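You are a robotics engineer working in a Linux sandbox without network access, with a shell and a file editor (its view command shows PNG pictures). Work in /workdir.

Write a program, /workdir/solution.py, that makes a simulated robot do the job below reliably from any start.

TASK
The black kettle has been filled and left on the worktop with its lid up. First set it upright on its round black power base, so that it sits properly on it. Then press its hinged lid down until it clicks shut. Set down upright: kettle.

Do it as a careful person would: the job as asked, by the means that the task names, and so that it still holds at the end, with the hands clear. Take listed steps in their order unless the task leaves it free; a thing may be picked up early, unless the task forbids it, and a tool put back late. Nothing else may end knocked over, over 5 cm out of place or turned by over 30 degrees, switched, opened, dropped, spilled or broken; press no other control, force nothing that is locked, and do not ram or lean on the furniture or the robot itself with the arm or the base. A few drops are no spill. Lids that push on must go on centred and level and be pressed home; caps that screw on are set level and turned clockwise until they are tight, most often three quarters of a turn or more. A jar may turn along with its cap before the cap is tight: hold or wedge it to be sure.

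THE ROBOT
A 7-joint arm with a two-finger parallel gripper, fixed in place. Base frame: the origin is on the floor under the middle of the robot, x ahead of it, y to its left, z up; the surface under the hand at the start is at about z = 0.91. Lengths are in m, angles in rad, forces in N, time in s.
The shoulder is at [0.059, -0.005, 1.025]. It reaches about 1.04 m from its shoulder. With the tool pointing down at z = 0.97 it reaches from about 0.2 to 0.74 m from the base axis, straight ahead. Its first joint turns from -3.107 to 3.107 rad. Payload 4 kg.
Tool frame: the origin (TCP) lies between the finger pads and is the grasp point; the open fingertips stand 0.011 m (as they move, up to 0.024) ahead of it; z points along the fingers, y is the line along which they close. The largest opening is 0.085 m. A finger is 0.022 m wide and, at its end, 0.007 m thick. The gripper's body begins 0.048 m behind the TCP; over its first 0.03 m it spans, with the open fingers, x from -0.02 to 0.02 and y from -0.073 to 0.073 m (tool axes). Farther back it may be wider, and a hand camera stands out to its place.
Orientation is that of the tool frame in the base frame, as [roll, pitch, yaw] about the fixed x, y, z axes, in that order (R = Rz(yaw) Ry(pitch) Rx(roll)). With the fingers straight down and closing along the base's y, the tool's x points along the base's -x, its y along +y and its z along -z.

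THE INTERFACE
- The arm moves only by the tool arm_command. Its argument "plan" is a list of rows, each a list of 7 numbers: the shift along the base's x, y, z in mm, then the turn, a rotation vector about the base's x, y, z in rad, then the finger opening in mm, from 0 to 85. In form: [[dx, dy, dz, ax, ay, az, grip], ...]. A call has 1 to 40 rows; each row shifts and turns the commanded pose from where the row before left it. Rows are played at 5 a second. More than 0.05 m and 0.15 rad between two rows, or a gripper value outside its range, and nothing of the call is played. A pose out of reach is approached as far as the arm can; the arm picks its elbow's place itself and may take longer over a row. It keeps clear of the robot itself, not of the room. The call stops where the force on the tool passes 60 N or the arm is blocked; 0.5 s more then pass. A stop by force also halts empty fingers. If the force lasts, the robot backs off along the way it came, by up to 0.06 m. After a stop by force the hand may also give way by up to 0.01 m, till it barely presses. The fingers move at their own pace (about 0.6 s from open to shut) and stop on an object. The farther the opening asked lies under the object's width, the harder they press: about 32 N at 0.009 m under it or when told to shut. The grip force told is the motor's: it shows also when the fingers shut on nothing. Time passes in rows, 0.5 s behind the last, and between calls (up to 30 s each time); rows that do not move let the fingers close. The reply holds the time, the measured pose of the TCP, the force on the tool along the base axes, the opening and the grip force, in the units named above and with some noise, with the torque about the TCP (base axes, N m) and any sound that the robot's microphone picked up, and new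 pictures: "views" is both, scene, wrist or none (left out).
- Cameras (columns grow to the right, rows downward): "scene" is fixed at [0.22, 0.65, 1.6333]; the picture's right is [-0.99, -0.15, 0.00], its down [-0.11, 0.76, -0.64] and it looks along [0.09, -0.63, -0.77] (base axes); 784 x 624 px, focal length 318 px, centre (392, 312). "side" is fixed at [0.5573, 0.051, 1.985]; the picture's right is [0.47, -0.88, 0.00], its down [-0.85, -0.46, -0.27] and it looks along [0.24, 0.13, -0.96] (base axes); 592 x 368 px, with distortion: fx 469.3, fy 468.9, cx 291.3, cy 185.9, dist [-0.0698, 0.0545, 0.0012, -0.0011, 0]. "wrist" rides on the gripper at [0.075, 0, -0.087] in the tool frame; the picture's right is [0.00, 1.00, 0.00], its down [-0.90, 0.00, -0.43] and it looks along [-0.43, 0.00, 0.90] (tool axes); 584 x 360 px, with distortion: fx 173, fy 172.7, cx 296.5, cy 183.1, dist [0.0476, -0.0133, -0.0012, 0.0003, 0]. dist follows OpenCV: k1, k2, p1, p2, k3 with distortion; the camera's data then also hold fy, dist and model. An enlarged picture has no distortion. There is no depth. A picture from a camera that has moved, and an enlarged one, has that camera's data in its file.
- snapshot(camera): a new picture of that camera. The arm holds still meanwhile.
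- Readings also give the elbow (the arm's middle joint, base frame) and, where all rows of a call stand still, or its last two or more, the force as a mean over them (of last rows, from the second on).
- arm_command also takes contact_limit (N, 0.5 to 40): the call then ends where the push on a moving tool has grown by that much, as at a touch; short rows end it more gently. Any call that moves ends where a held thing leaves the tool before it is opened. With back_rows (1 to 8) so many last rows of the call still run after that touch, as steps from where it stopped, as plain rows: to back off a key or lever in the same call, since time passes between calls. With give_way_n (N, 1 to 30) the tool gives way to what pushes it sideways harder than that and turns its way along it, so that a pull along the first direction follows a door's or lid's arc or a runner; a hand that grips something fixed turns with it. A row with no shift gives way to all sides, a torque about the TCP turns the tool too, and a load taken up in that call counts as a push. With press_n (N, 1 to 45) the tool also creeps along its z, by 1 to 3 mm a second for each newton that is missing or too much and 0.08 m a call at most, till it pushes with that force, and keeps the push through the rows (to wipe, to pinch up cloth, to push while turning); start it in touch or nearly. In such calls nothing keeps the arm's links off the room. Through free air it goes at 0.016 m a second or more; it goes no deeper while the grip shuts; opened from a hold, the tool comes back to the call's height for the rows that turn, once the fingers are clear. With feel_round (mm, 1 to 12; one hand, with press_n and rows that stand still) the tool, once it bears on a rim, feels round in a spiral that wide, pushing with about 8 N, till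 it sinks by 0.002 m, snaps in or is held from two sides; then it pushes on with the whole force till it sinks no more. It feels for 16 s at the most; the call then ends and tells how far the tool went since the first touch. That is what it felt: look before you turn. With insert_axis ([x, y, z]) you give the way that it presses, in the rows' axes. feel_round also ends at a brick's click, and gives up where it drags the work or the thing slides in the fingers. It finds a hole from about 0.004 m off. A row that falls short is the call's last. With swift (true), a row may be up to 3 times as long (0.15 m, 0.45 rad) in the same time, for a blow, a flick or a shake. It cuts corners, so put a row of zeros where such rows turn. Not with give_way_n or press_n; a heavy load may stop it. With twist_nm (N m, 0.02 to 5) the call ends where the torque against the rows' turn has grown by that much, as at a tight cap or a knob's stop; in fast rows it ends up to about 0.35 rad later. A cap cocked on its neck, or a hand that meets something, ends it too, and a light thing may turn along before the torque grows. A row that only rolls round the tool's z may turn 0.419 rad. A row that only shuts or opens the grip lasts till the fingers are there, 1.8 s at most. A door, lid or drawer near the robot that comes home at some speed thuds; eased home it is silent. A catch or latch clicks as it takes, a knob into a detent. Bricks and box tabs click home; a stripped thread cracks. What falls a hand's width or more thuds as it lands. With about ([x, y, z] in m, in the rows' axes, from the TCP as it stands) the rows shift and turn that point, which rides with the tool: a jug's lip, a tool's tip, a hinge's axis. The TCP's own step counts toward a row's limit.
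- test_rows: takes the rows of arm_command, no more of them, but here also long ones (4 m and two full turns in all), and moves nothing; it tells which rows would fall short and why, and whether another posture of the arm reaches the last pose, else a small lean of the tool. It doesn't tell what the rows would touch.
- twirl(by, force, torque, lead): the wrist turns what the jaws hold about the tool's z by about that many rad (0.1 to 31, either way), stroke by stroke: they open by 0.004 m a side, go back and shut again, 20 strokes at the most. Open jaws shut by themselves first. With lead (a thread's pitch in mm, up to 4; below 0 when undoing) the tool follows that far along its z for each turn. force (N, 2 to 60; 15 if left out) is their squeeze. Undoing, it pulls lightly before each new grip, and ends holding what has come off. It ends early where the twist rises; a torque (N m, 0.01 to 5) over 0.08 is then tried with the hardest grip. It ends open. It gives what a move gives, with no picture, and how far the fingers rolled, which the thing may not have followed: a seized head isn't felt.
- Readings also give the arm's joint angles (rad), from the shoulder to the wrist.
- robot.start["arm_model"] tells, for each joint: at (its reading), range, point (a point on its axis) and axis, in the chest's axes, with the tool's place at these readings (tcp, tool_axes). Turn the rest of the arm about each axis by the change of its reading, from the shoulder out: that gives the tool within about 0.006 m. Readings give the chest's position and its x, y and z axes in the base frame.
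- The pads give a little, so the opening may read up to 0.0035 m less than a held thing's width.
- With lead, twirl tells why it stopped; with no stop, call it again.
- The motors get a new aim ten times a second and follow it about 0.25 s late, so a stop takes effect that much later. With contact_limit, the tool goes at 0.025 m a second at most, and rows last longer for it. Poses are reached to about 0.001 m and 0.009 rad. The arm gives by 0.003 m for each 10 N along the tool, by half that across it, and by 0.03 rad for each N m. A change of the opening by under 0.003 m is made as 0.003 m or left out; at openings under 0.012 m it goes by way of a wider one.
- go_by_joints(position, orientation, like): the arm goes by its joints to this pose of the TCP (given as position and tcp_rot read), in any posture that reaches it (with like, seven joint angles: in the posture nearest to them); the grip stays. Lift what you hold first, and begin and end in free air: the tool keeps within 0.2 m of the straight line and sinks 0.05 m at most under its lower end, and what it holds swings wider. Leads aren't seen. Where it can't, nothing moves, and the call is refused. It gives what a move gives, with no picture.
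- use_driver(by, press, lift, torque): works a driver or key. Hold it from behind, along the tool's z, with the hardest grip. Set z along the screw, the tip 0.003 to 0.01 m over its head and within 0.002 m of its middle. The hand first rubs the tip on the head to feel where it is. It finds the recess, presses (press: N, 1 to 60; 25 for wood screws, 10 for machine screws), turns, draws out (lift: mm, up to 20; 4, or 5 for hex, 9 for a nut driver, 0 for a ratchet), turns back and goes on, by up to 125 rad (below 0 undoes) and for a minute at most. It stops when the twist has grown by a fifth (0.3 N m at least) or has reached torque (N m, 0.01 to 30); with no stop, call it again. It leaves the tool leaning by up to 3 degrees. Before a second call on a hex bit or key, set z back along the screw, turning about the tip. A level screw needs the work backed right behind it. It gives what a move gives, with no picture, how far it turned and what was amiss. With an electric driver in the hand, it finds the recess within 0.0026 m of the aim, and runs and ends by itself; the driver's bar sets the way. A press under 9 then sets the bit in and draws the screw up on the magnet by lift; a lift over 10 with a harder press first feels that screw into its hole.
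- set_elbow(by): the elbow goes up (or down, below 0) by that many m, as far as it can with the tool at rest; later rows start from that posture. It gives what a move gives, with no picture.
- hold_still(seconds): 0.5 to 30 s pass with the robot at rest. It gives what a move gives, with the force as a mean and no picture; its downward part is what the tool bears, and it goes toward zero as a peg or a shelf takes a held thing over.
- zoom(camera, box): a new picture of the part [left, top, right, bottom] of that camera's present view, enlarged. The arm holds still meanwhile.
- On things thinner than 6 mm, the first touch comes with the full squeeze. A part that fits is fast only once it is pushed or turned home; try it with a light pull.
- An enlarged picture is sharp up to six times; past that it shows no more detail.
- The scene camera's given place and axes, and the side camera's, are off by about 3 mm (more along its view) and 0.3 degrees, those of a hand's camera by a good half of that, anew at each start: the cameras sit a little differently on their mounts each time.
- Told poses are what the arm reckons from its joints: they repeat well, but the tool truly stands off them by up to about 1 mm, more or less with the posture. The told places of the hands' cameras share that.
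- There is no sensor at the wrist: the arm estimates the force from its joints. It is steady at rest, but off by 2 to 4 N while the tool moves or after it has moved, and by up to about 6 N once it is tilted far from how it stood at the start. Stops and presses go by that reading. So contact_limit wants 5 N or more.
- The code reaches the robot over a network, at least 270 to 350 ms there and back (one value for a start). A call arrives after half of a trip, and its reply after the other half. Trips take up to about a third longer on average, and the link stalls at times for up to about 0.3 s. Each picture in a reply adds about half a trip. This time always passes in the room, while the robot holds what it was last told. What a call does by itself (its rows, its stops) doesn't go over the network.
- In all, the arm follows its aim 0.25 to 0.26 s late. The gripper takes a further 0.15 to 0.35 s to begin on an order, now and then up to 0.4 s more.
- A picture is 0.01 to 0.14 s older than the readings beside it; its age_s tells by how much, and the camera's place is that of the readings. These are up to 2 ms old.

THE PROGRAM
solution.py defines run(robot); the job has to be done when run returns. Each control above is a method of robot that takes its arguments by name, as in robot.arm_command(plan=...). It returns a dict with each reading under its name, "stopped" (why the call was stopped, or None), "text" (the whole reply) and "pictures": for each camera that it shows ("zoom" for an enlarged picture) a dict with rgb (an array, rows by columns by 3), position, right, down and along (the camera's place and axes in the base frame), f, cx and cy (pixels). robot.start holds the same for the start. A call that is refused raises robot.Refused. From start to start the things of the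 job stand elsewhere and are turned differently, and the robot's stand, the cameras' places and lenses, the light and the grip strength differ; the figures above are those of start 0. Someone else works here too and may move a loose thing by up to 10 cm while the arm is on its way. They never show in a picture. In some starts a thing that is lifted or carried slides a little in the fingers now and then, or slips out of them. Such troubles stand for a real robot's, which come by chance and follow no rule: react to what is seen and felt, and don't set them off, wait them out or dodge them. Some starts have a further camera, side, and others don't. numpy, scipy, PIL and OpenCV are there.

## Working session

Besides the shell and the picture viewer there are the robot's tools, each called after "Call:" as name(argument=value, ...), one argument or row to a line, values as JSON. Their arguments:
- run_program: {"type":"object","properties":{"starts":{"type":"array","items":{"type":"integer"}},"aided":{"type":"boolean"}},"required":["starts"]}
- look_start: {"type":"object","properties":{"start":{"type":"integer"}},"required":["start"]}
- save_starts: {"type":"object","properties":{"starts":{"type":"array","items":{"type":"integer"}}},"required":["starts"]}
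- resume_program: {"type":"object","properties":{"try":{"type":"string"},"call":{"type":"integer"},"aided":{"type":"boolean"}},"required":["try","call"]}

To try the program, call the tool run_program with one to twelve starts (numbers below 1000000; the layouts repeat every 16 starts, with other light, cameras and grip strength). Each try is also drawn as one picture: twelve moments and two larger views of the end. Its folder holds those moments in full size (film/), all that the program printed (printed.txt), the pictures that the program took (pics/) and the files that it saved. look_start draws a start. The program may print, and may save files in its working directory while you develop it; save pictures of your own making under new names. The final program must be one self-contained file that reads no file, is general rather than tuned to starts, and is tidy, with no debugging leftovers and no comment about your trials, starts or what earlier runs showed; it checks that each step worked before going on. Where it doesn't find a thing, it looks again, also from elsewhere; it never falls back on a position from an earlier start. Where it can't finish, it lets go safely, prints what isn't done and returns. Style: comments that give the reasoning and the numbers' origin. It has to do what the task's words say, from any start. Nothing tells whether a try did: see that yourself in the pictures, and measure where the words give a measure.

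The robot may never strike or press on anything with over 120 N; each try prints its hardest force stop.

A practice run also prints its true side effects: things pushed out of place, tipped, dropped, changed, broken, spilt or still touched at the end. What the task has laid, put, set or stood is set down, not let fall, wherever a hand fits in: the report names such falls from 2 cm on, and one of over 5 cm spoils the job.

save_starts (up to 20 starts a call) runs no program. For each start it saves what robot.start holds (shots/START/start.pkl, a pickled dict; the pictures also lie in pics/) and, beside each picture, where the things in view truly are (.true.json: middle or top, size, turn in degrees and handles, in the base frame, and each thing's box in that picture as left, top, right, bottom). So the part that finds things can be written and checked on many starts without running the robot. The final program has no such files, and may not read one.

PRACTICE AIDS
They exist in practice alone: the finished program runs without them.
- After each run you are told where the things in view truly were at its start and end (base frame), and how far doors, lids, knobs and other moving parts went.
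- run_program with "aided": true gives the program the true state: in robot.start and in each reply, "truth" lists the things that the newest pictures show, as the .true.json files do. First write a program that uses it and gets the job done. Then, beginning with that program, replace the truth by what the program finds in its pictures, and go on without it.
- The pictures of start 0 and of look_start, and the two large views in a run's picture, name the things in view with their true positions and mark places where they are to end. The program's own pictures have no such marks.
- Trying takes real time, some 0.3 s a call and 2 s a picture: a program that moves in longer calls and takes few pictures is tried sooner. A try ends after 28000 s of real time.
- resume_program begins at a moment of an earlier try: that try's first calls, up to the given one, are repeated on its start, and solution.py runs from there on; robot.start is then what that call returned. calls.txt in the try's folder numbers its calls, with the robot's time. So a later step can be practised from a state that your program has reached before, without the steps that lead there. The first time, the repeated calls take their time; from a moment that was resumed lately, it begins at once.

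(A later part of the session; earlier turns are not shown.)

Call:
run_program(
  starts=[353,354,355,356,357,358,359,360],
)

```text
start 353: the program ran to its end; ended at 259 s after 121 calls; force stops 0; side effects: none; picture: runs/096_start353/film.png
truly, at the start (base frame, m): kettle middle [0.626, 0.214, 1.008], turned -106.0 degrees; kettle base top [0.791, -0.218, 0.928], turned 138.0 degrees; kettle lid middle [0.62, 0.193, 1.166], turned to 81.9 degrees (shut 0.0, open 82.0); kettle switch middle [0.526, 0.216, 0.932], turned to -0.0 degrees (shut 0.0, open 14.0); hob power key middle [0.296, -0.063, 0.916], slid to -0.0 (shut 0.0, open 0.002); hob minus key middle [0.268, -0.091, 0.916], slid to -0.0 (shut 0.0, open 0.002); dryer water tank middle [0.601, 0.095, 0.762], slid to 0.0 (shut 0.0, open 0.26); hob plus key middle [0.24, -0.12, 0.916], slid to -0.0 (shut 0.0, open 0.002); pan lid middle [0.368, -0.269, 1.021], turned -135.0 degrees; toaster browning dial middle [0.857, 0.084, 0.948], turned to 100.0 degrees (shut 0.0, open 250.0); pan lid middle [0.573, -0.325, 1.031], turned -135.0 degrees; dryer dial middle [0.301, -0.043, 0.762], turned to 0.0 degrees (shut 0.0, open 300.0); saucepan middle [0.351, -0.322, 0.967], turned -107.0 degrees; hob one zone key middle [0.197, -0.162, 0.916], slid to -0.0 (shut 0.0, open 0.002); stew pan middle [0.573, -0.325, 0.964], turned -135.0 degrees
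truly, at the end (base frame, m): kettle middle [0.779, -0.188, 1.024], turned 111.0 degrees; kettle base top [0.791, -0.218, 0.927], turned 138.0 degrees; kettle lid middle [0.788, -0.215, 1.125], turned to -0.0 degrees (shut 0.0, open 82.0); pan lid middle [0.368, -0.269, 1.021], turned -135.0 degrees; pan lid middle [0.573, -0.325, 1.031], turned -135.0 degrees; hob power key middle [0.296, -0.063, 0.916], slid to -0.0 (shut 0.0, open 0.002)
truly, parts that move: kettle lid turns from 0 (shut) to 82 (open) degrees: 81.9 at the start, -0 to 81.9 on the way, -0 at the end; kettle switch turns from 0 (shut) to 14 (open) degrees: -0 at the start, -0 to -0 on the way, 0 at the end; hob power key slides from 0 (shut) to 2 (open) mm: -0 at the start, -0 to -0 on the way, -0 at the end; hob minus key slides from 0 (shut) to 2 (open) mm: -0 at the start, -0 to -0 on the way, -0 at the end; dryer water tank slides from 0 (shut) to 260 (open) mm: 0 at the start, 0 to 0 on the way, 0 at the end; hob plus key slides from 0 (shut) to 2 (open) mm: -0 at the start, -0 to -0 on the way, -0 at the end; toaster browning dial turns from 0 (shut) to 250 (open) degrees: 100 at the start, 100 to 100 on the way, 100 at the end; dryer dial turns from 0 (shut) to 300 (open) degrees: 0 at the start, 0 to 0 on the way, 0 at the end
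Done: the kettle sits on its base, and its lid has clicked shut.

start 354: the program ran to its end; ended at 327 s after 167 calls; force stops 0; side effects: none; picture: runs/096_start354/film.png
truly, at the start (base frame, m): kettle middle [0.625, 0.229, 1.008], turned 119.0 degrees; kettle base top [0.805, -0.117, 0.927], turned 55.0 degrees; kettle lid middle [0.614, 0.248, 1.166], turned to 81.9 degrees (shut 0.0, open 82.0); hob power key middle [0.332, -0.028, 0.916], slid to -0.0 (shut 0.0, open 0.002); hob minus key middle [0.303, -0.056, 0.916], slid to -0.0 (shut 0.0, open 0.002); hob plus key middle [0.275, -0.084, 0.916], slid to -0.0 (shut 0.0, open 0.002); kettle switch middle [0.697, 0.297, 0.932], turned to -0.0 degrees (shut 0.0, open 14.0); pan lid middle [0.403, -0.233, 1.021], turned -135.0 degrees; dryer water tank middle [0.636, 0.131, 0.762], slid to 0.0 (shut 0.0, open 0.26); hob one zone key middle [0.233, -0.127, 0.916], slid to -0.0 (shut 0.0, open 0.002); saucepan middle [0.387, -0.287, 0.967], turned -107.0 degrees; dryer dial middle [0.336, -0.008, 0.762], turned to 0.0 degrees (shut 0.0, open 300.0); kettle cord middle [0.819, -0.138, 1.03]; pan lid middle [0.608, -0.29, 1.031], turned -135.0 degrees; kettle base middle [0.805, -0.117, 0.921], turned 55.0 degrees; stew pan middle [0.608, -0.29, 0.964], turned -135.0 degrees
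truly, at the end (base frame, m): kettle middle [0.789, -0.106, 1.024], turned 122.0 degrees; kettle base top [0.807, -0.137, 0.927], turned 73.0 degrees; kettle lid middle [0.803, -0.13, 1.125], turned to -0.0 degrees (shut 0.0, open 82.0); hob power key middle [0.332, -0.028, 0.916], slid to -0.0 (shut 0.0, open 0.002); pan lid middle [0.403, -0.233, 1.021], turned -135.0 degrees; hob minus key middle [0.303, -0.056, 0.916], slid to -0.0 (shut 0.0, open 0.002)
truly, parts that move: kettle lid turns from 0 (shut) to 82 (open) degrees: 81.9 at the start, -0 to 81.9 on the way, -0 at the end; hob power key slides from 0 (shut) to 2 (open) mm: -0 at the start, -0 to -0 on the way, -0 at the end; hob minus key slides from 0 (shut) to 2 (open) mm: -0 at the start, -0 to -0 on the way, -0 at the end; hob plus key slides from 0 (shut) to 2 (open) mm: -0 at the start, -0 to -0 on the way, -0 at the end; kettle switch turns from 0 (shut) to 14 (open) degrees: -0 at the start, -0 to -0 on the way, 0 at the end; dryer water tank slides from 0 (shut) to 260 (open) mm: 0 at the start, 0 to 0 on the way, 0 at the end; hob one zone key slides from 0 (shut) to 2 (open) mm: -0 at the start, -0 to -0 on the way, -0 at the end; dryer dial turns from 0 (shut) to 300 (open) degrees: 0 at the start, 0 to 0 on the way, 0 at the end
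Done: the kettle sits on its base, and its lid has clicked shut.

start 355: the program ran to its end; ended at 211 s after 102 calls; force stops 0; side effects: none; picture: runs/096_start355/film.png
truly, at the start (base frame, m): kettle middle [0.744, 0.271, 1.008], turned 166.0 degrees; kettle base top [0.805, -0.08, 0.927], turned -67.0 degrees; kettle lid middle [0.723, 0.276, 1.166], turned to 81.9 degrees (shut 0.0, open 82.0); pan lid middle [0.403, -0.233, 1.021], turned -135.0 degrees; pan lid middle [0.608, -0.29, 1.031], turned -135.0 degrees; saucepan middle [0.387, -0.287, 0.967], turned -107.0 degrees; hob power key middle [0.332, -0.028, 0.916], slid to -0.0 (shut 0.0, open 0.002); stew pan middle [0.608, -0.29, 0.964], turned -135.0 degrees; hob minus key middle [0.303, -0.056, 0.916], slid to -0.0 (shut 0.0, open 0.002); hob plus key middle [0.275, -0.084, 0.916], slid to -0.0 (shut 0.0, open 0.002); hob one zone key middle [0.233, -0.127, 0.916], slid to -0.0 (shut 0.0, open 0.002); kettle base middle [0.805, -0.08, 0.921], turned -67.0 degrees; dryer dial middle [0.336, -0.008, 0.762], turned to 0.0 degrees (shut 0.0, open 300.0); milk pan middle [0.24, -0.45, 0.976], turned -100.0 degrees; pan lid middle [0.407, -0.52, 1.051], turned -135.0 degrees
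truly, at the end (base frame, m): kettle middle [0.79, -0.051, 1.024], turned 118.0 degrees; kettle base top [0.805, -0.08, 0.927], turned -67.0 degrees; kettle lid middle [0.802, -0.076, 1.125], turned to -0.0 degrees (shut 0.0, open 82.0); hob power key middle [0.332, -0.028, 0.916], slid to -0.0 (shut 0.0, open 0.002); pan lid middle [0.403, -0.233, 1.021], turned -135.0 degrees; hob minus key middle [0.303, -0.056, 0.916], slid to -0.0 (shut 0.0, open 0.002)
truly, parts that move: kettle lid turns from 0 (shut) to 82 (open) degrees: 81.9 at the start, -0 to 81.9 on the way, -0 at the end; hob power key slides from 0 (shut) to 2 (open) mm: -0 at the start, -0 to -0 on the way, -0 at the end; hob minus key slides from 0 (shut) to 2 (open) mm: -0 at the start, -0 to -0 on the way, -0 at the end; hob plus key slides from 0 (shut) to 2 (open) mm: -0 at the start, -0 to -0 on the way, -0 at the end; hob one zone key slides from 0 (shut) to 2 (open) mm: -0 at the start, -0 to -0 on the way, -0 at the end; dryer dial turns from 0 (shut) to 300 (open) degrees: 0 at the start, 0 to 0 on the way, 0 at the end; kettle switch turns from 0 (shut) to 14 (open) degrees: -0 at the start, -0 to -0 on the way, 0 at the end; dryer water tank slides from 0 (shut) to 260 (open) mm: 0 at the start, 0 to 0 on the way, 0 at the end
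Done: the kettle sits on its base, and its lid has clicked shut.

start 356: the program ran to its end; ended at 208 s after 97 calls; force stops 0; side effects: none; picture: runs/096_start356/film.png
truly, at the start (base frame, m): kettle middle [0.661, 0.187, 1.008], turned 178.0 degrees; kettle base top [0.882, -0.136, 0.927], turned -22.0 degrees; kettle lid middle [0.639, 0.188, 1.166], turned to 81.9 degrees (shut 0.0, open 82.0); hob power key middle [0.367, -0.063, 0.916], slid to -0.0 (shut 0.0, open 0.002); hob minus key middle [0.339, -0.091, 0.916], slid to -0.0 (shut 0.0, open 0.002); kettle switch middle [0.641, 0.285, 0.932], turned to -0.0 degrees (shut 0.0, open 14.0); hob plus key middle [0.31, -0.12, 0.916], slid to -0.0 (shut 0.0, open 0.002); pan lid middle [0.438, -0.269, 1.021], turned -135.0 degrees; dryer dial middle [0.371, -0.043, 0.762], turned to 0.0 degrees (shut 0.0, open 300.0); saucepan middle [0.422, -0.322, 0.967], turned -107.0 degrees; dryer water tank middle [0.671, 0.095, 0.762], slid to 0.0 (shut 0.0, open 0.26); pan lid middle [0.643, -0.325, 1.031], turned -135.0 degrees
truly, at the end (base frame, m): kettle middle [0.866, -0.112, 1.024], turned 120.0 degrees; kettle base top [0.882, -0.136, 0.927], turned -22.0 degrees; kettle lid middle [0.879, -0.136, 1.125], turned to -0.0 degrees (shut 0.0, open 82.0)
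truly, parts that move: kettle lid turns from 0 (shut) to 82 (open) degrees: 81.9 at the start, -0 to 81.9 on the way, -0 at the end; hob power key slides from 0 (shut) to 2 (open) mm: -0 at the start, -0 to -0 on the way, -0 at the end; hob minus key slides from 0 (shut) to 2 (open) mm: -0 at the start, -0 to -0 on the way, -0 at the end; kettle switch turns from 0 (shut) to 14 (open) degrees: -0 at the start, -0 to -0 on the way, 0 at the end; hob plus key slides from 0 (shut) to 2 (open) mm: -0 at the start, -0 to -0 on the way, -0 at the end; dryer dial turns from 0 (shut) to 300 (open) degrees: 0 at the start, 0 to 0 on the way, 0 at the end; dryer water tank slides from 0 (shut) to 260 (open) mm: 0 at the start, 0 to 0 on the way, 0 at the end; toaster browning dial turns from 0 (shut) to 250 (open) degrees: 100 at the start, 100 to 100 on the way, 100 at the end
Done: the kettle sits on its base, and its lid has clicked shut.

start 357: the program ran to its end; ended at 206 s after 101 calls; force stops 0; side effects: none; picture: runs/096_start357/film.png
truly, at the start (base frame, m): kettle middle [0.519, -0.42, 1.008], turned 92.0 degrees; kettle base top [0.489, -0.777, 0.927], turned -165.0 degrees; kettle lid middle [0.518, -0.398, 1.166], turned to 81.9 degrees (shut 0.0, open 82.0)
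truly, at the end (base frame, m): kettle middle [0.504, -0.747, 1.024], turned 56.0 degrees; kettle base top [0.489, -0.777, 0.927], turned -165.0 degrees; kettle lid middle [0.488, -0.77, 1.125], turned to -0.0 degrees (shut 0.0, open 82.0)
truly, parts that move: kettle lid turns from 0 (shut) to 82 (open) degrees: 81.9 at the start, -0 to 82 on the way, -0 at the end; hob power key slides from 0 (shut) to 2 (open) mm: -0 at the start, -0 to -0 on the way, -0 at the end; hob minus key slides from 0 (shut) to 2 (open) mm: -0 at the start, -0 to -0 on the way, -0 at the end; hob plus key slides from 0 (shut) to 2 (open) mm: -0 at the start, -0 to -0 on the way, -0 at the end; hob one zone key slides from 0 (shut) to 2 (open) mm: -0 at the start, -0 to -0 on the way, -0 at the end; kettle switch turns from 0 (shut) to 14 (open) degrees: -0 at the start, -0 to -0 on the way, 0 at the end; kettle socket switch turns from 0 (shut) to 16 (open) degrees: 16 at the start, 16 to 16 on the way, 16 at the end; dryer water tank slides from 0 (shut) to 260 (open) mm: 0 at the start, 0 to 0 on the way, 0 at the end
Done: the kettle sits on its base, and its lid has clicked shut.

start 358: the program ran to its end; ended at 273 s after 128 calls; force stops 0; side effects: none; picture: runs/096_start358/film.png
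truly, at the start (base frame, m): kettle middle [0.738, 0.204, 1.008], turned -92.0 degrees; kettle base top [0.9, -0.153, 0.927], turned 21.0 degrees; kettle lid middle [0.737, 0.182, 1.166], turned to 81.9 degrees (shut 0.0, open 82.0); kettle switch middle [0.64, 0.184, 0.932], turned to -0.0 degrees (shut 0.0, open 14.0); hob power key middle [0.367, -0.063, 0.916], slid to -0.0 (shut 0.0, open 0.002); hob minus key middle [0.339, -0.091, 0.916], slid to -0.0 (shut 0.0, open 0.002); hob plus key middle [0.31, -0.12, 0.916], slid to -0.0 (shut 0.0, open 0.002); pan lid middle [0.438, -0.269, 1.021], turned -135.0 degrees; hob one zone key middle [0.268, -0.162, 0.916], slid to -0.0 (shut 0.0, open 0.002); dryer dial middle [0.371, -0.043, 0.762], turned to 0.0 degrees (shut 0.0, open 300.0); saucepan middle [0.422, -0.322, 0.967], turned -107.0 degrees; dryer water tank middle [0.671, 0.095, 0.762], slid to 0.0 (shut 0.0, open 0.26); hob two zone key middle [0.24, -0.19, 0.916], slid to -0.0 (shut 0.0, open 0.002); pan lid middle [0.643, -0.325, 1.031], turned -135.0 degrees
truly, at the end (base frame, m): kettle middle [0.884, -0.126, 1.024], turned 112.0 degrees; kettle base top [0.9, -0.153, 0.927], turned 21.0 degrees; kettle lid middle [0.894, -0.153, 1.125], turned to -0.0 degrees (shut 0.0, open 82.0)
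truly, parts that move: kettle lid turns from 0 (shut) to 82 (open) degrees: 81.9 at the start, 0 to 82 on the way, -0 at the end; kettle switch turns from 0 (shut) to 14 (open) degrees: -0 at the start, -0 to -0 on the way, 0 at the end; hob power key slides from 0 (shut) to 2 (open) mm: -0 at the start, -0 to -0 on the way, -0 at the end; hob minus key slides from 0 (shut) to 2 (open) mm: -0 at the start, -0 to -0 on the way, -0 at the end; hob plus key slides from 0 (shut) to 2 (open) mm: -0 at the start, -0 to -0 on the way, -0 at the end; hob one zone key slides from 0 (shut) to 2 (open) mm: -0 at the start, -0 to -0 on the way, -0 at the end; dryer dial turns from 0 (shut) to 300 (open) degrees: 0 at the start, 0 to 0 on the way, 0 at the end; dryer water tank slides from 0 (shut) to 260 (open) mm: 0 at the start, 0 to 0 on the way, 0 at the end
Done: the kettle sits on its base, and its lid has clicked shut.

start 359: the program ran to its end; ended at 246 s after 116 calls; force stops 0; side effects: none; picture: runs/096_start359/film.png
truly, at the start (base frame, m): kettle middle [0.634, 0.078, 1.008], turned -169.0 degrees; kettle base top [0.893, -0.135, 0.927], turned 144.0 degrees; kettle lid middle [0.613, 0.074, 1.166], turned to 81.9 degrees (shut 0.0, open 82.0); hob power key middle [0.332, -0.028, 0.916], slid to -0.0 (shut 0.0, open 0.002); hob minus key middle [0.303, -0.056, 0.916], slid to -0.0 (shut 0.0, open 0.002); hob plus key middle [0.275, -0.084, 0.916], slid to -0.0 (shut 0.0, open 0.002); pan lid middle [0.403, -0.233, 1.021], turned -135.0 degrees; hob one zone key middle [0.233, -0.127, 0.916], slid to -0.0 (shut 0.0, open 0.002); hob two zone key middle [0.204, -0.155, 0.916], slid to -0.0 (shut 0.0, open 0.002); saucepan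 middle [0.387, -0.287, 0.967], turned -107.0 degrees; kettle switch middle [0.593, 0.169, 0.932], turned to -0.0 degrees (shut 0.0, open 14.0); hob three zone key middle [0.176, -0.183, 0.916], slid to -0.0 (shut 0.0, open 0.002); hob four zone key middle [0.148, -0.211, 0.916], slid to -0.0 (shut 0.0, open 0.002); pan lid middle [0.608, -0.29, 1.031], turned -135.0 degrees; stew pan middle [0.608, -0.29, 0.964], turned -135.0 degrees
truly, at the end (base frame, m): kettle middle [0.88, -0.105, 1.024], turned 105.0 degrees; kettle base top [0.893, -0.135, 0.927], turned 144.0 degrees; kettle lid middle [0.887, -0.133, 1.125], turned to -0.0 degrees (shut 0.0, open 82.0); toaster browning dial middle [0.892, 0.119, 0.948], turned to 100.0 degrees (shut 0.0, open 250.0)
truly, parts that move: kettle lid turns from 0 (shut) to 82 (open) degrees: 81.9 at the start, -0 to 81.9 on the way, -0 at the end; hob power key slides from 0 (shut) to 2 (open) mm: -0 at the start, -0 to -0 on the way, -0 at the end; hob minus key slides from 0 (shut) to 2 (open) mm: -0 at the start, -0 to -0 on the way, -0 at the end; hob plus key slides from 0 (shut) to 2 (open) mm: -0 at the start, -0 to -0 on the way, -0 at the end; hob one zone key slides from 0 (shut) to 2 (open) mm: -0 at the start, -0 to -0 on the way, -0 at the end; hob two zone key slides from 0 (shut) to 2 (open) mm: -0 at the start, -0 to -0 on the way, -0 at the end; kettle switch turns from 0 (shut) to 14 (open) degrees: -0 at the start, -0 to -0 on the way, 0 at the end; hob three zone key slides from 0 (shut) to 2 (open) mm: -0 at the start, -0 to -0 on the way, -0 at the end
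Done: the kettle sits on its base, and its lid has clicked shut.

start 360: the program ran to its end; ended at 225 s after 99 calls; force stops 0; side effects: none; picture: runs/096_start360/film.png
truly, at the start (base frame, m): kettle middle [0.785, 0.226, 1.008], turned 105.0 degrees; kettle base top [0.856, -0.115, 0.927], turned -169.0 degrees; kettle lid middle [0.779, 0.246, 1.166], turned to 81.9 degrees (shut 0.0, open 82.0); hob power key middle [0.402, -0.098, 0.916], slid to -0.0 (shut 0.0, open 0.002); hob minus key middle [0.374, -0.127, 0.916], slid to -0.0 (shut 0.0, open 0.002); hob plus key middle [0.346, -0.155, 0.916], slid to -0.0 (shut 0.0, open 0.002); hob one zone key middle [0.303, -0.197, 0.916], slid to -0.0 (shut 0.0, open 0.002); pan lid middle [0.474, -0.304, 1.021], turned -135.0 degrees; dryer dial middle [0.407, -0.079, 0.762], turned to 0.0 degrees (shut 0.0, open 300.0); dryer power button middle [0.358, -0.129, 0.795], slid to -0.0 (shut 0.0, open 0.003); dryer water tank middle [0.707, 0.06, 0.762], slid to 0.0 (shut 0.0, open 0.26); hob two zone key middle [0.275, -0.226, 0.916], slid to -0.0 (shut 0.0, open 0.002); saucepan middle [0.457, -0.357, 0.967], turned -107.0 degrees
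truly, at the end (base frame, m): kettle middle [0.843, -0.09, 1.024], turned 117.0 degrees; kettle base top [0.856, -0.115, 0.927], turned -169.0 degrees; kettle lid middle [0.855, -0.115, 1.125], turned to -0.0 degrees (shut 0.0, open 82.0); hob power key middle [0.402, -0.098, 0.916], slid to -0.0 (shut 0.0, open 0.002)
truly, parts that move: kettle lid turns from 0 (shut) to 82 (open) degrees: 81.9 at the start, -0 to 81.9 on the way, -0 at the end; hob power key slides from 0 (shut) to 2 (open) mm: -0 at the start, -0 to -0 on the way, -0 at the end; hob minus key slides from 0 (shut) to 2 (open) mm: -0 at the start, -0 to -0 on the way, -0 at the end; hob plus key slides from 0 (shut) to 2 (open) mm: -0 at the start, -0 to -0 on the way, -0 at the end; hob one zone key slides from 0 (shut) to 2 (open) mm: -0 at the start, -0 to -0 on the way, -0 at the end; dryer dial turns from 0 (shut) to 300 (open) degrees: 0 at the start, 0 to 0 on the way, 0 at the end; dryer power button slides from 0 (shut) to 3 (open) mm: -0 at the start, -0 to -0 on the way, -0 at the end; dryer water tank slides from 0 (shut) to 260 (open) mm: 0 at the start, 0 to 0 on the way, 0 at the end
Done: the kettle sits on its base, and its lid has clicked shut.
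```

Call:
run_program(
  starts=[361,362,363,364,365,366,367,368],
)

```text
start 361: the program ran to its end; ended at 399 s after 173 calls; force stops 0; side effects: none; picture: runs/097_start361/film.png
truly, at the start (base frame, m): kettle middle [0.615, 0.059, 1.008], turned -59.0 degrees; kettle base top [0.845, -0.165, 0.927], turned -50.0 degrees; kettle lid middle [0.627, 0.04, 1.166], turned to 81.9 degrees (shut 0.0, open 82.0); kettle switch middle [0.545, -0.012, 0.932], turned to -0.0 degrees (shut 0.0, open 14.0); hob power key middle [0.332, -0.098, 0.916], slid to -0.0 (shut 0.0, open 0.002); hob minus key middle [0.303, -0.127, 0.916], slid to -0.0 (shut 0.0, open 0.002); pan lid middle [0.403, -0.304, 1.021], turned -135.0 degrees; hob plus key middle [0.275, -0.155, 0.916], slid to -0.0 (shut 0.0, open 0.002); saucepan middle [0.387, -0.357, 0.967], turned -107.0 degrees; dryer water tank middle [0.636, 0.06, 0.762], slid to 0.0 (shut 0.0, open 0.26); pan lid middle [0.608, -0.361, 1.031], turned -135.0 degrees; dryer dial middle [0.336, -0.079, 0.762], turned to 0.0 degrees (shut 0.0, open 300.0); stew pan middle [0.608, -0.361, 0.964], turned -135.0 degrees; toaster browning dial middle [0.892, 0.048, 0.948], turned to 100.0 degrees (shut 0.0, open 250.0); kettle base middle [0.845, -0.165, 0.921], turned -50.0 degrees
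truly, at the end (base frame, m): kettle middle [0.829, -0.14, 1.024], turned 123.0 degrees; kettle base top [0.845, -0.165, 0.927], turned -50.0 degrees; kettle lid middle [0.843, -0.164, 1.125], turned to -0.0 degrees (shut 0.0, open 82.0)
truly, parts that move: kettle lid turns from 0 (shut) to 82 (open) degrees: 81.9 at the start, -0 to 82 on the way, -0 at the end; kettle switch turns from 0 (shut) to 14 (open) degrees: -0 at the start, -0 to -0 on the way, 0 at the end; hob power key slides from 0 (shut) to 2 (open) mm: -0 at the start, -0 to -0 on the way, -0 at the end; hob minus key slides from 0 (shut) to 2 (open) mm: -0 at the start, -0 to -0 on the way, -0 at the end; hob plus key slides from 0 (shut) to 2 (open) mm: -0 at the start, -0 to -0 on the way, -0 at the end; dryer water tank slides from 0 (shut) to 260 (open) mm: 0 at the start, 0 to 0 on the way, 0 at the end; dryer dial turns from 0 (shut) to 300 (open) degrees: 0 at the start, 0 to 0 on the way, 0 at the end; toaster browning dial turns from 0 (shut) to 250 (open) degrees: 100 at the start, 100 to 100 on the way, 100 at the end
Done: the kettle sits on its base, and its lid has clicked shut.

start 362: the program ran to its end; ended at 261 s after 119 calls; force stops 0; side effects: none; picture: runs/097_start362/film.png
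truly, at the start (base frame, m): kettle middle [0.668, 0.201, 1.008], turned -71.0 degrees; kettle base top [0.756, -0.107, 0.927], turned -52.0 degrees; kettle lid middle [0.675, 0.18, 1.166], turned to 81.9 degrees (shut 0.0, open 82.0); kettle switch middle [0.584, 0.147, 0.932], turned to -0.0 degrees (shut 0.0, open 14.0); hob power key middle [0.332, -0.098, 0.916], slid to -0.0 (shut 0.0, open 0.002); hob minus key middle [0.303, -0.127, 0.916], slid to -0.0 (shut 0.0, open 0.002); hob plus key middle [0.275, -0.155, 0.916], slid to -0.0 (shut 0.0, open 0.002); kettle base middle [0.756, -0.107, 0.921], turned -52.0 degrees; pan lid middle [0.403, -0.304, 1.021], turned -135.0 degrees; hob one zone key middle [0.233, -0.197, 0.916], slid to -0.0 (shut 0.0, open 0.002); toaster browning dial middle [0.892, 0.048, 0.948], turned to 100.0 degrees (shut 0.0, open 250.0)
truly, at the end (base frame, m): kettle middle [0.747, -0.079, 1.024], turned 111.0 degrees; kettle base top [0.756, -0.107, 0.927], turned -52.0 degrees; kettle lid middle [0.756, -0.106, 1.125], turned to -0.0 degrees (shut 0.0, open 82.0); hob power key middle [0.332, -0.098, 0.916], slid to -0.0 (shut 0.0, open 0.002); hob minus key middle [0.303, -0.127, 0.916], slid to -0.0 (shut 0.0, open 0.002)
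truly, parts that move: kettle lid turns from 0 (shut) to 82 (open) degrees: 81.9 at the start, -0 to 81.9 on the way, -0 at the end; kettle switch turns from 0 (shut) to 14 (open) degrees: -0 at the start, -0 to -0 on the way, 0 at the end; hob power key slides from 0 (shut) to 2 (open) mm: -0 at the start, -0 to -0 on the way, -0 at the end; hob minus key slides from 0 (shut) to 2 (open) mm: -0 at the start, -0 to -0 on the way, -0 at the end; hob plus key slides from 0 (shut) to 2 (open) mm: -0 at the start, -0 to -0 on the way, -0 at the end; hob one zone key slides from 0 (shut) to 2 (open) mm: -0 at the start, -0 to -0 on the way, -0 at the end; toaster browning dial turns from 0 (shut) to 250 (open) degrees: 100 at the start, 100 to 100 on the way, 100 at the end; toaster lever slides from 0 (shut) to 76 (open) mm: -0 at the start, -0 to -0 on the way, -0 at the end
Done: the kettle sits on its base, and its lid has clicked shut.

start 363: the program ran to its end; ended at 216 s after 102 calls; force stops 0; side effects: none; picture: runs/097_start363/film.png
truly, at the start (base frame, m): kettle middle [0.672, 0.208, 1.008], turned -167.0 degrees; kettle base top [0.824, -0.093, 0.927], turned -1.0 degrees; kettle lid middle [0.651, 0.202, 1.166], turned to 81.9 degrees (shut 0.0, open 82.0); hob power key middle [0.367, -0.063, 0.916], slid to -0.0 (shut 0.0, open 0.002); hob minus key middle [0.339, -0.091, 0.916], slid to -0.0 (shut 0.0, open 0.002); kettle switch middle [0.627, 0.296, 0.932], turned to -0.0 degrees (shut 0.0, open 14.0); hob plus key middle [0.31, -0.12, 0.916], slid to -0.0 (shut 0.0, open 0.002); pan lid middle [0.438, -0.269, 1.021], turned -135.0 degrees; dryer dial middle [0.371, -0.043, 0.762], turned to 0.0 degrees (shut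 0.0, open 300.0); dryer water tank middle [0.671, 0.095, 0.762], slid to 0.0 (shut 0.0, open 0.26); saucepan middle [0.422, -0.322, 0.967], turned -107.0 degrees; kettle base middle [0.824, -0.093, 0.921], turned -1.0 degrees
truly, at the end (base frame, m): kettle middle [0.809, -0.069, 1.024], turned 117.0 degrees; kettle base top [0.825, -0.093, 0.927], turned -2.0 degrees; kettle lid middle [0.821, -0.094, 1.125], turned to -0.0 degrees (shut 0.0, open 82.0)
truly, parts that move: kettle lid turns from 0 (shut) to 82 (open) degrees: 81.9 at the start, -0 to 81.9 on the way, -0 at the end; hob power key slides from 0 (shut) to 2 (open) mm: -0 at the start, -0 to -0 on the way, -0 at the end; hob minus key slides from 0 (shut) to 2 (open) mm: -0 at the start, -0 to -0 on the way, -0 at the end; kettle switch turns from 0 (shut) to 14 (open) degrees: -0 at the start, -0 to -0 on the way, 0 at the end; hob plus key slides from 0 (shut) to 2 (open) mm: -0 at the start, -0 to -0 on the way, -0 at the end; dryer dial turns from 0 (shut) to 300 (open) degrees: 0 at the start, 0 to 0 on the way, 0 at the end; dryer water tank slides from 0 (shut) to 260 (open) mm: 0 at the start, 0 to 0 on the way, 0 at the end; grease filter flap turns from 0 (shut) to 70 (open) degrees: 0.4 at the start, 0.4 to 0.4 on the way, 0.4 at the end
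Done: the kettle sits on its base, and its lid has clicked shut.

start 364: the program ran to its end; ended at 265 s after 120 calls; force stops 0; side effects: none; picture: runs/097_start364/film.png
truly, at the start (base frame, m): kettle middle [0.636, 0.203, 1.008], turned -51.0 degrees; kettle base top [0.769, -0.042, 0.927], turned -97.0 degrees; kettle lid middle [0.65, 0.187, 1.166], turned to 81.9 degrees (shut 0.0, open 82.0); kettle switch middle [0.576, 0.124, 0.932], turned to -0.0 degrees (shut 0.0, open 14.0); hob power key middle [0.332, -0.028, 0.916], slid to -0.0 (shut 0.0, open 0.002); hob minus key middle [0.303, -0.056, 0.916], slid to -0.0 (shut 0.0, open 0.002); hob plus key middle [0.275, -0.084, 0.916], slid to -0.0 (shut 0.0, open 0.002); pan lid middle [0.403, -0.233, 1.021], turned -135.0 degrees; kettle base middle [0.769, -0.042, 0.921], turned -97.0 degrees; dryer water tank middle [0.636, 0.131, 0.762], slid to 0.0 (shut 0.0, open 0.26); hob one zone key middle [0.233, -0.127, 0.916], slid to -0.0 (shut 0.0, open 0.002); saucepan middle [0.387, -0.287, 0.967], turned -107.0 degrees; dryer dial middle [0.336, -0.008, 0.762], turned to 0.0 degrees (shut 0.0, open 300.0); pan lid middle [0.608, -0.29, 1.031], turned -135.0 degrees; hob two zone key middle [0.204, -0.155, 0.916], slid to -0.0 (shut 0.0, open 0.002); stew pan middle [0.608, -0.29, 0.964], turned -135.0 degrees
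truly, at the end (base frame, m): kettle middle [0.757, -0.017, 1.024], turned 115.0 degrees; kettle base top [0.769, -0.042, 0.927], turned -97.0 degrees; kettle lid middle [0.768, -0.042, 1.125], turned to -0.0 degrees (shut 0.0, open 82.0); hob power key middle [0.332, -0.028, 0.916], slid to -0.0 (shut 0.0, open 0.002); hob minus key middle [0.303, -0.056, 0.916], slid to -0.0 (shut 0.0, open 0.002); pan lid middle [0.403, -0.233, 1.021], turned -135.0 degrees
truly, parts that move: kettle lid turns from 0 (shut) to 82 (open) degrees: 81.9 at the start, -0 to 82 on the way, -0 at the end; kettle switch turns from 0 (shut) to 14 (open) degrees: -0 at the start, -0 to -0 on the way, 0 at the end; hob power key slides from 0 (shut) to 2 (open) mm: -0 at the start, -0 to -0 on the way, -0 at the end; hob minus key slides from 0 (shut) to 2 (open) mm: -0 at the start, -0 to -0 on the way, -0 at the end; hob plus key slides from 0 (shut) to 2 (open) mm: -0 at the start, -0 to -0 on the way, -0 at the end; dryer water tank slides from 0 (shut) to 260 (open) mm: 0 at the start, 0 to 0 on the way, 0 at the end; hob one zone key slides from 0 (shut) to 2 (open) mm: -0 at the start, -0 to -0 on the way, -0 at the end; dryer dial turns from 0 (shut) to 300 (open) degrees: 0 at the start, 0 to 0 on the way, 0 at the end
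Done: the kettle sits on its base, and its lid has clicked shut.

start 365: the program ran to its end; ended at 320 s after 169 calls; force stops 0; side effects: none; picture: runs/097_start365/film.png
truly, at the start (base frame, m): kettle middle [0.68, 0.1, 1.008], turned 157.0 degrees; kettle base top [0.887, -0.221, 0.927], turned 52.0 degrees; kettle lid middle [0.659, 0.108, 1.166], turned to 81.9 degrees (shut 0.0, open 82.0); hob power key middle [0.367, -0.063, 0.916], slid to -0.0 (shut 0.0, open 0.002); hob minus key middle [0.339, -0.091, 0.916], slid to -0.0 (shut 0.0, open 0.002); pan lid middle [0.438, -0.269, 1.021], turned -135.0 degrees; hob plus key middle [0.31, -0.12, 0.916], slid to -0.0 (shut 0.0, open 0.002); kettle switch middle [0.695, 0.198, 0.932], turned to -0.0 degrees (shut 0.0, open 14.0); hob one zone key middle [0.268, -0.162, 0.916], slid to -0.0 (shut 0.0, open 0.002); saucepan middle [0.422, -0.322, 0.967], turned -107.0 degrees; pan lid middle [0.643, -0.325, 1.031], turned -135.0 degrees; hob two zone key middle [0.24, -0.19, 0.916], slid to -0.0 (shut 0.0, open 0.002); stew pan middle [0.643, -0.325, 0.964], turned -135.0 degrees; hob three zone key middle [0.211, -0.218, 0.916], slid to -0.0 (shut 0.0, open 0.002); kettle cord middle [0.868, -0.204, 1.018]
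truly, at the end (base frame, m): kettle middle [0.864, -0.216, 1.024], turned 143.0 degrees; kettle lid middle [0.886, -0.233, 1.125], turned to -0.0 degrees (shut 0.0, open 82.0); pan lid middle [0.643, -0.325, 1.031], turned -135.0 degrees; pan lid middle [0.438, -0.269, 1.021], turned -135.0 degrees
truly, parts that move: kettle lid turns from 0 (shut) to 82 (open) degrees: 81.9 at the start, -0 to 82 on the way, -0 at the end; hob power key slides from 0 (shut) to 2 (open) mm: -0 at the start, -0 to -0 on the way, -0 at the end; hob minus key slides from 0 (shut) to 2 (open) mm: -0 at the start, -0 to -0 on the way, -0 at the end; hob plus key slides from 0 (shut) to 2 (open) mm: -0 at the start, -0 to -0 on the way, -0 at the end; kettle switch turns from 0 (shut) to 14 (open) degrees: -0 at the start, -0 to -0 on the way, 0 at the end; hob one zone key slides from 0 (shut) to 2 (open) mm: -0 at the start, -0 to -0 on the way, -0 at the end; hob two zone key slides from 0 (shut) to 2 (open) mm: -0 at the start, -0 to -0 on the way, -0 at the end; hob three zone key slides from 0 (shut) to 2 (open) mm: -0 at the start, -0 to -0 on the way, -0 at the end
Done: the kettle sits on its base, and its lid has clicked shut.

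start 366: the program ran to its end; ended at 236 s after 129 calls; force stops 0; side effects: none; picture: runs/097_start366/film.png
truly, at the start (base frame, m): kettle middle [0.71, 0.178, 1.008], turned 108.0 degrees; kettle base top [0.823, -0.149, 0.927], turned 58.0 degrees; kettle lid middle [0.703, 0.199, 1.166], turned to 81.9 degrees (shut 0.0, open 82.0); hob power key middle [0.332, -0.098, 0.916], slid to -0.0 (shut 0.0, open 0.002); hob minus key middle [0.303, -0.127, 0.916], slid to -0.0 (shut 0.0, open 0.002); hob plus key middle [0.275, -0.155, 0.916], slid to -0.0 (shut 0.0, open 0.002); hob one zone key middle [0.233, -0.197, 0.916], slid to -0.0 (shut 0.0, open 0.002); pan lid middle [0.403, -0.304, 1.021], turned -135.0 degrees; hob two zone key middle [0.204, -0.226, 0.916], slid to -0.0 (shut 0.0, open 0.002); dryer dial middle [0.336, -0.079, 0.762], turned to 0.0 degrees (shut 0.0, open 300.0); saucepan middle [0.387, -0.357, 0.967], turned -107.0 degrees; hob three zone key middle [0.176, -0.254, 0.916], slid to -0.0 (shut 0.0, open 0.002); hob four zone key middle [0.148, -0.282, 0.916], slid to -0.0 (shut 0.0, open 0.002)
truly, at the end (base frame, m): kettle middle [0.795, -0.132, 1.024], turned 156.0 degrees; kettle base top [0.825, -0.15, 0.927], turned 59.0 degrees; kettle lid middle [0.82, -0.144, 1.125], turned to -0.0 degrees (shut 0.0, open 82.0); kettle switch middle [0.812, -0.034, 0.948], turned to 0.0 degrees (shut 0.0, open 14.0); hob power key middle [0.332, -0.098, 0.916], slid to -0.0 (shut 0.0, open 0.002)
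truly, parts that move: kettle lid turns from 0 (shut) to 82 (open) degrees: 81.9 at the start, -0 to 82 on the way, -0 at the end; hob power key slides from 0 (shut) to 2 (open) mm: -0 at the start, -0 to -0 on the way, -0 at the end; hob minus key slides from 0 (shut) to 2 (open) mm: -0 at the start, -0 to -0 on the way, -0 at the end; hob plus key slides from 0 (shut) to 2 (open) mm: -0 at the start, -0 to -0 on the way, -0 at the end; hob one zone key slides from 0 (shut) to 2 (open) mm: -0 at the start, -0 to -0 on the way, -0 at the end; hob two zone key slides from 0 (shut) to 2 (open) mm: -0 at the start, -0 to -0 on the way, -0 at the end; dryer dial turns from 0 (shut) to 300 (open) degrees: 0 at the start, 0 to 0 on the way, 0 at the end; hob three zone key slides from 0 (shut) to 2 (open) mm: -0 at the start, -0 to -0 on the way, -0 at the end
Done: the kettle sits on its base, and its lid has clicked shut.

start 367: the program ran to its end; ended at 256 s after 114 calls; force stops 0; side effects: none; picture: runs/097_start367/film.png
truly, at the start (base frame, m): kettle middle [0.704, 0.152, 1.008], turned 31.0 degrees; kettle base top [0.814, -0.121, 0.927], turned -173.0 degrees; kettle lid middle [0.723, 0.164, 1.166], turned to 81.9 degrees (shut 0.0, open 82.0); hob power key middle [0.332, -0.028, 0.916], slid to -0.0 (shut 0.0, open 0.002); hob minus key middle [0.303, -0.056, 0.916], slid to -0.0 (shut 0.0, open 0.002); hob plus key middle [0.275, -0.084, 0.916], slid to -0.0 (shut 0.0, open 0.002); pan lid middle [0.403, -0.233, 1.021], turned -135.0 degrees; hob one zone key middle [0.233, -0.127, 0.916], slid to -0.0 (shut 0.0, open 0.002); hob two zone key middle [0.204, -0.155, 0.916], slid to -0.0 (shut 0.0, open 0.002); saucepan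 middle [0.387, -0.287, 0.967], turned -107.0 degrees; hob three zone key middle [0.176, -0.183, 0.916], slid to -0.0 (shut 0.0, open 0.002); pan lid middle [0.608, -0.29, 1.031], turned -135.0 degrees; stew pan middle [0.608, -0.29, 0.964], turned -135.0 degrees
truly, at the end (base frame, m): kettle middle [0.798, -0.092, 1.024], turned 115.0 degrees; kettle base top [0.814, -0.121, 0.927], turned -173.0 degrees; kettle lid middle [0.809, -0.118, 1.125], turned to -0.0 degrees (shut 0.0, open 82.0); hob power key middle [0.332, -0.028, 0.916], slid to -0.0 (shut 0.0, open 0.002); pan lid middle [0.403, -0.233, 1.021], turned -135.0 degrees; hob minus key middle [0.303, -0.056, 0.916], slid to -0.0 (shut 0.0, open 0.002)
truly, parts that move: kettle lid turns from 0 (shut) to 82 (open) degrees: 81.9 at the start, -0 to 82 on the way, -0 at the end; hob power key slides from 0 (shut) to 2 (open) mm: -0 at the start, -0 to -0 on the way, -0 at the end; hob minus key slides from 0 (shut) to 2 (open) mm: -0 at the start, -0 to -0 on the way, -0 at the end; hob plus key slides from 0 (shut) to 2 (open) mm: -0 at the start, -0 to -0 on the way, -0 at the end; hob one zone key slides from 0 (shut) to 2 (open) mm: -0 at the start, -0 to -0 on the way, -0 at the end; hob two zone key slides from 0 (shut) to 2 (open) mm: -0 at the start, -0 to -0 on the way, -0 at the end; hob three zone key slides from 0 (shut) to 2 (open) mm: -0 at the start, -0 to -0 on the way, -0 at the end; kettle switch turns from 0 (shut) to 14 (open) degrees: -0 at the start, -0 to -0 on the way, 0 at the end
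Done: the kettle sits on its base, and its lid has clicked shut.

start 368: the program ran to its end; ended at 208 s after 102 calls; force stops 0; side effects: none; picture: runs/097_start368/film.png
truly, at the start (base frame, m): kettle middle [0.781, 0.251, 1.008], turned 135.0 degrees; kettle base top [0.841, -0.134, 0.927], turned 0.0 degrees; kettle lid middle [0.765, 0.266, 1.166], turned to 81.9 degrees (shut 0.0, open 82.0); hob power key middle [0.367, -0.063, 0.916], slid to -0.0 (shut 0.0, open 0.002); hob minus key middle [0.339, -0.091, 0.916], slid to -0.0 (shut 0.0, open 0.002); hob plus key middle [0.31, -0.12, 0.916], slid to -0.0 (shut 0.0, open 0.002); pan lid middle [0.438, -0.269, 1.021], turned -135.0 degrees; hob one zone key middle [0.268, -0.162, 0.916], slid to -0.0 (shut 0.0, open 0.002); dryer dial middle [0.371, -0.043, 0.762], turned to 0.0 degrees (shut 0.0, open 300.0); dryer water tank middle [0.671, 0.095, 0.762], slid to 0.0 (shut 0.0, open 0.26); saucepan middle [0.422, -0.322, 0.967], turned -107.0 degrees; hob two zone key middle [0.24, -0.19, 0.916], slid to -0.0 (shut 0.0, open 0.002)
truly, at the end (base frame, m): kettle middle [0.826, -0.101, 1.028], turned 111.0 degrees; kettle base top [0.841, -0.135, 0.927], turned 0.0 degrees; kettle lid middle [0.828, -0.126, 1.13], turned to -0.0 degrees (shut 0.0, open 82.0); hob power key middle [0.367, -0.063, 0.916], slid to -0.0 (shut 0.0, open 0.002)
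truly, parts that move: kettle lid turns from 0 (shut) to 82 (open) degrees: 81.9 at the start, -0 to 81.9 on the way, -0 at the end; hob power key slides from 0 (shut) to 2 (open) mm: -0 at the start, -0 to -0 on the way, -0 at the end; hob minus key slides from 0 (shut) to 2 (open) mm: -0 at the start, -0 to -0 on the way, -0 at the end; hob plus key slides from 0 (shut) to 2 (open) mm: -0 at the start, -0 to -0 on the way, -0 at the end; hob one zone key slides from 0 (shut) to 2 (open) mm: -0 at the start, -0 to -0 on the way, -0 at the end; dryer dial turns from 0 (shut) to 300 (open) degrees: 0 at the start, 0 to 0 on the way, 0 at the end; dryer water tank slides from 0 (shut) to 260 (open) mm: 0 at the start, 0 to 0 on the way, 0 at the end; hob two zone key slides from 0 (shut) to 2 (open) mm: -0 at the start, -0 to -0 on the way, -0 at the end
Not quite done: the kettle is in the middle of its base and its lid has clicked shut, but it leans by 4 degrees; the cord could not be cleared off the seat.
```

```bash
cd /workdir && cmp solution.py final_v6.py && echo same && python -c "import ast;ast.parse(open('solution.py').read());print('parses')" && wc -l solution.py && ls runs | tail -20 && for d in runs/096_* runs/097_*; do echo "== $d"; tail -n 5 $d/printed.txt; done
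```

```text
same
parses
1259 solution.py
094_start350
094_start351
094_start352
095_start340
096_start353
096_start354
096_start355
096_start356
096_start357
096_start358
096_start359
096_start360
097_start361
097_start362
097_start363
097_start364
097_start365
097_start366
097_start367
097_start368
== runs/096_start353
Done: the kettle sits on its base, and its lid has clicked shut.
== runs/096_start354
Done: the kettle sits on its base, and its lid has clicked shut.
== runs/096_start355
Done: the kettle sits on its base, and its lid has clicked shut.
== runs/096_start356
Done: the kettle sits on its base, and its lid has clicked shut.
== runs/096_start357
Done: the kettle sits on its base, and its lid has clicked shut.
== runs/096_start358
Done: the kettle sits on its base, and its lid has clicked shut.
== runs/096_start359
Done: the kettle sits on its base, and its lid has clicked shut.
== runs/096_start360
Done: the kettle sits on its base, and its lid has clicked shut.
== runs/097_start361
Done: the kettle sits on its base, and its lid has clicked shut.
== runs/097_start362
Done: the kettle sits on its base, and its lid has clicked shut.
== runs/097_start363
Done: the kettle sits on its base, and its lid has clicked shut.
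== runs/097_start364
Done: the kettle sits on its base, and its lid has clicked shut.
== runs/097_start365
Done: the kettle sits on its base, and its lid has clicked shut.
== runs/097_start366
Done: the kettle sits on its base, and its lid has clicked shut.
== runs/097_start367
Done: the kettle sits on its base, and its lid has clicked shut.
== runs/097_start368
Not quite done: the kettle is in the middle of its base and its lid has clicked shut, but it leans by 4 degrees; the cord could not be cleared off the seat.
```

View /workdir/runs/097_start368/film.png

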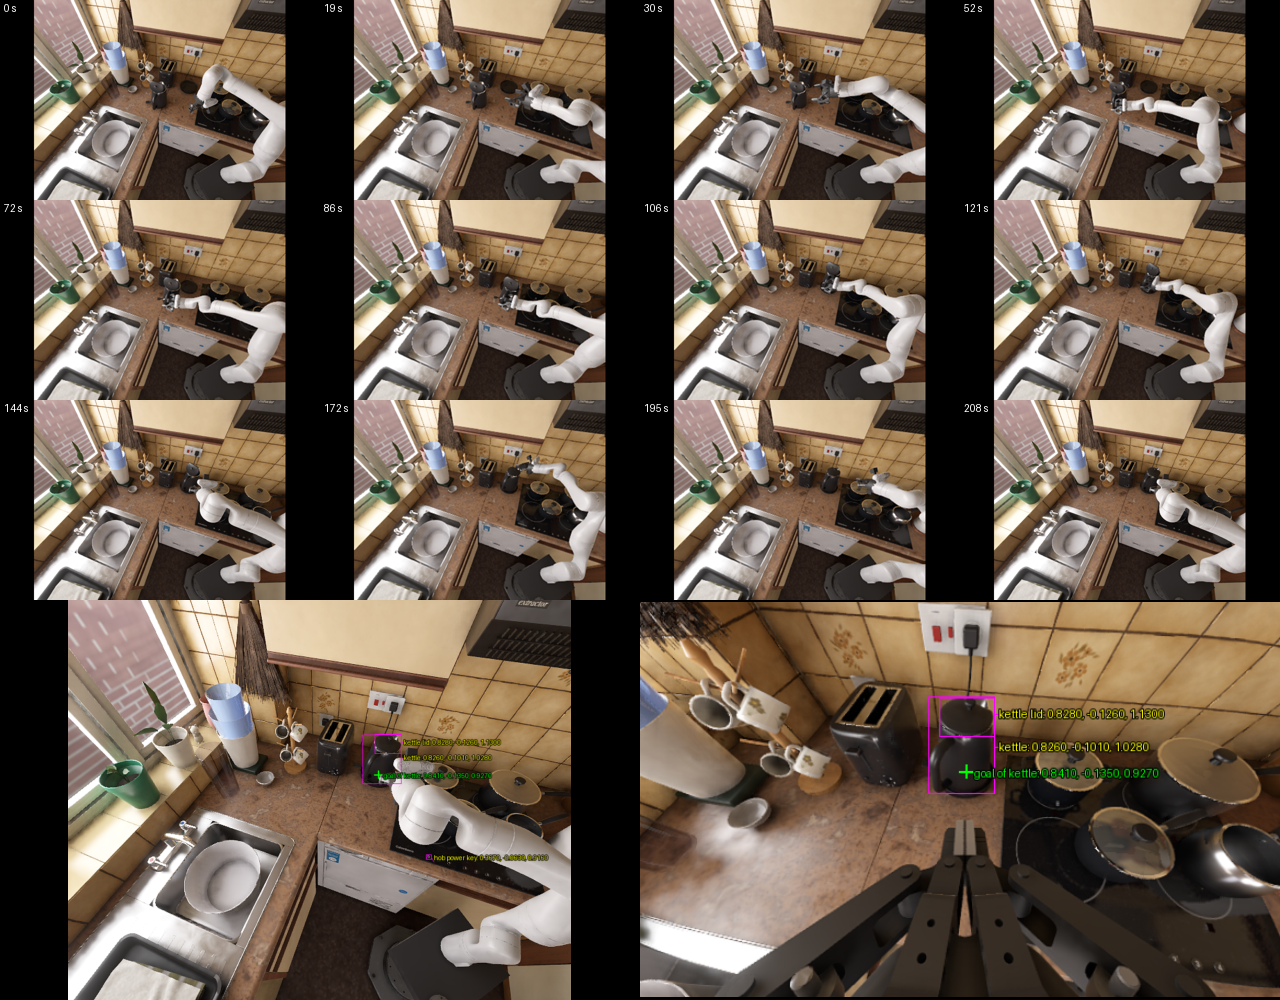

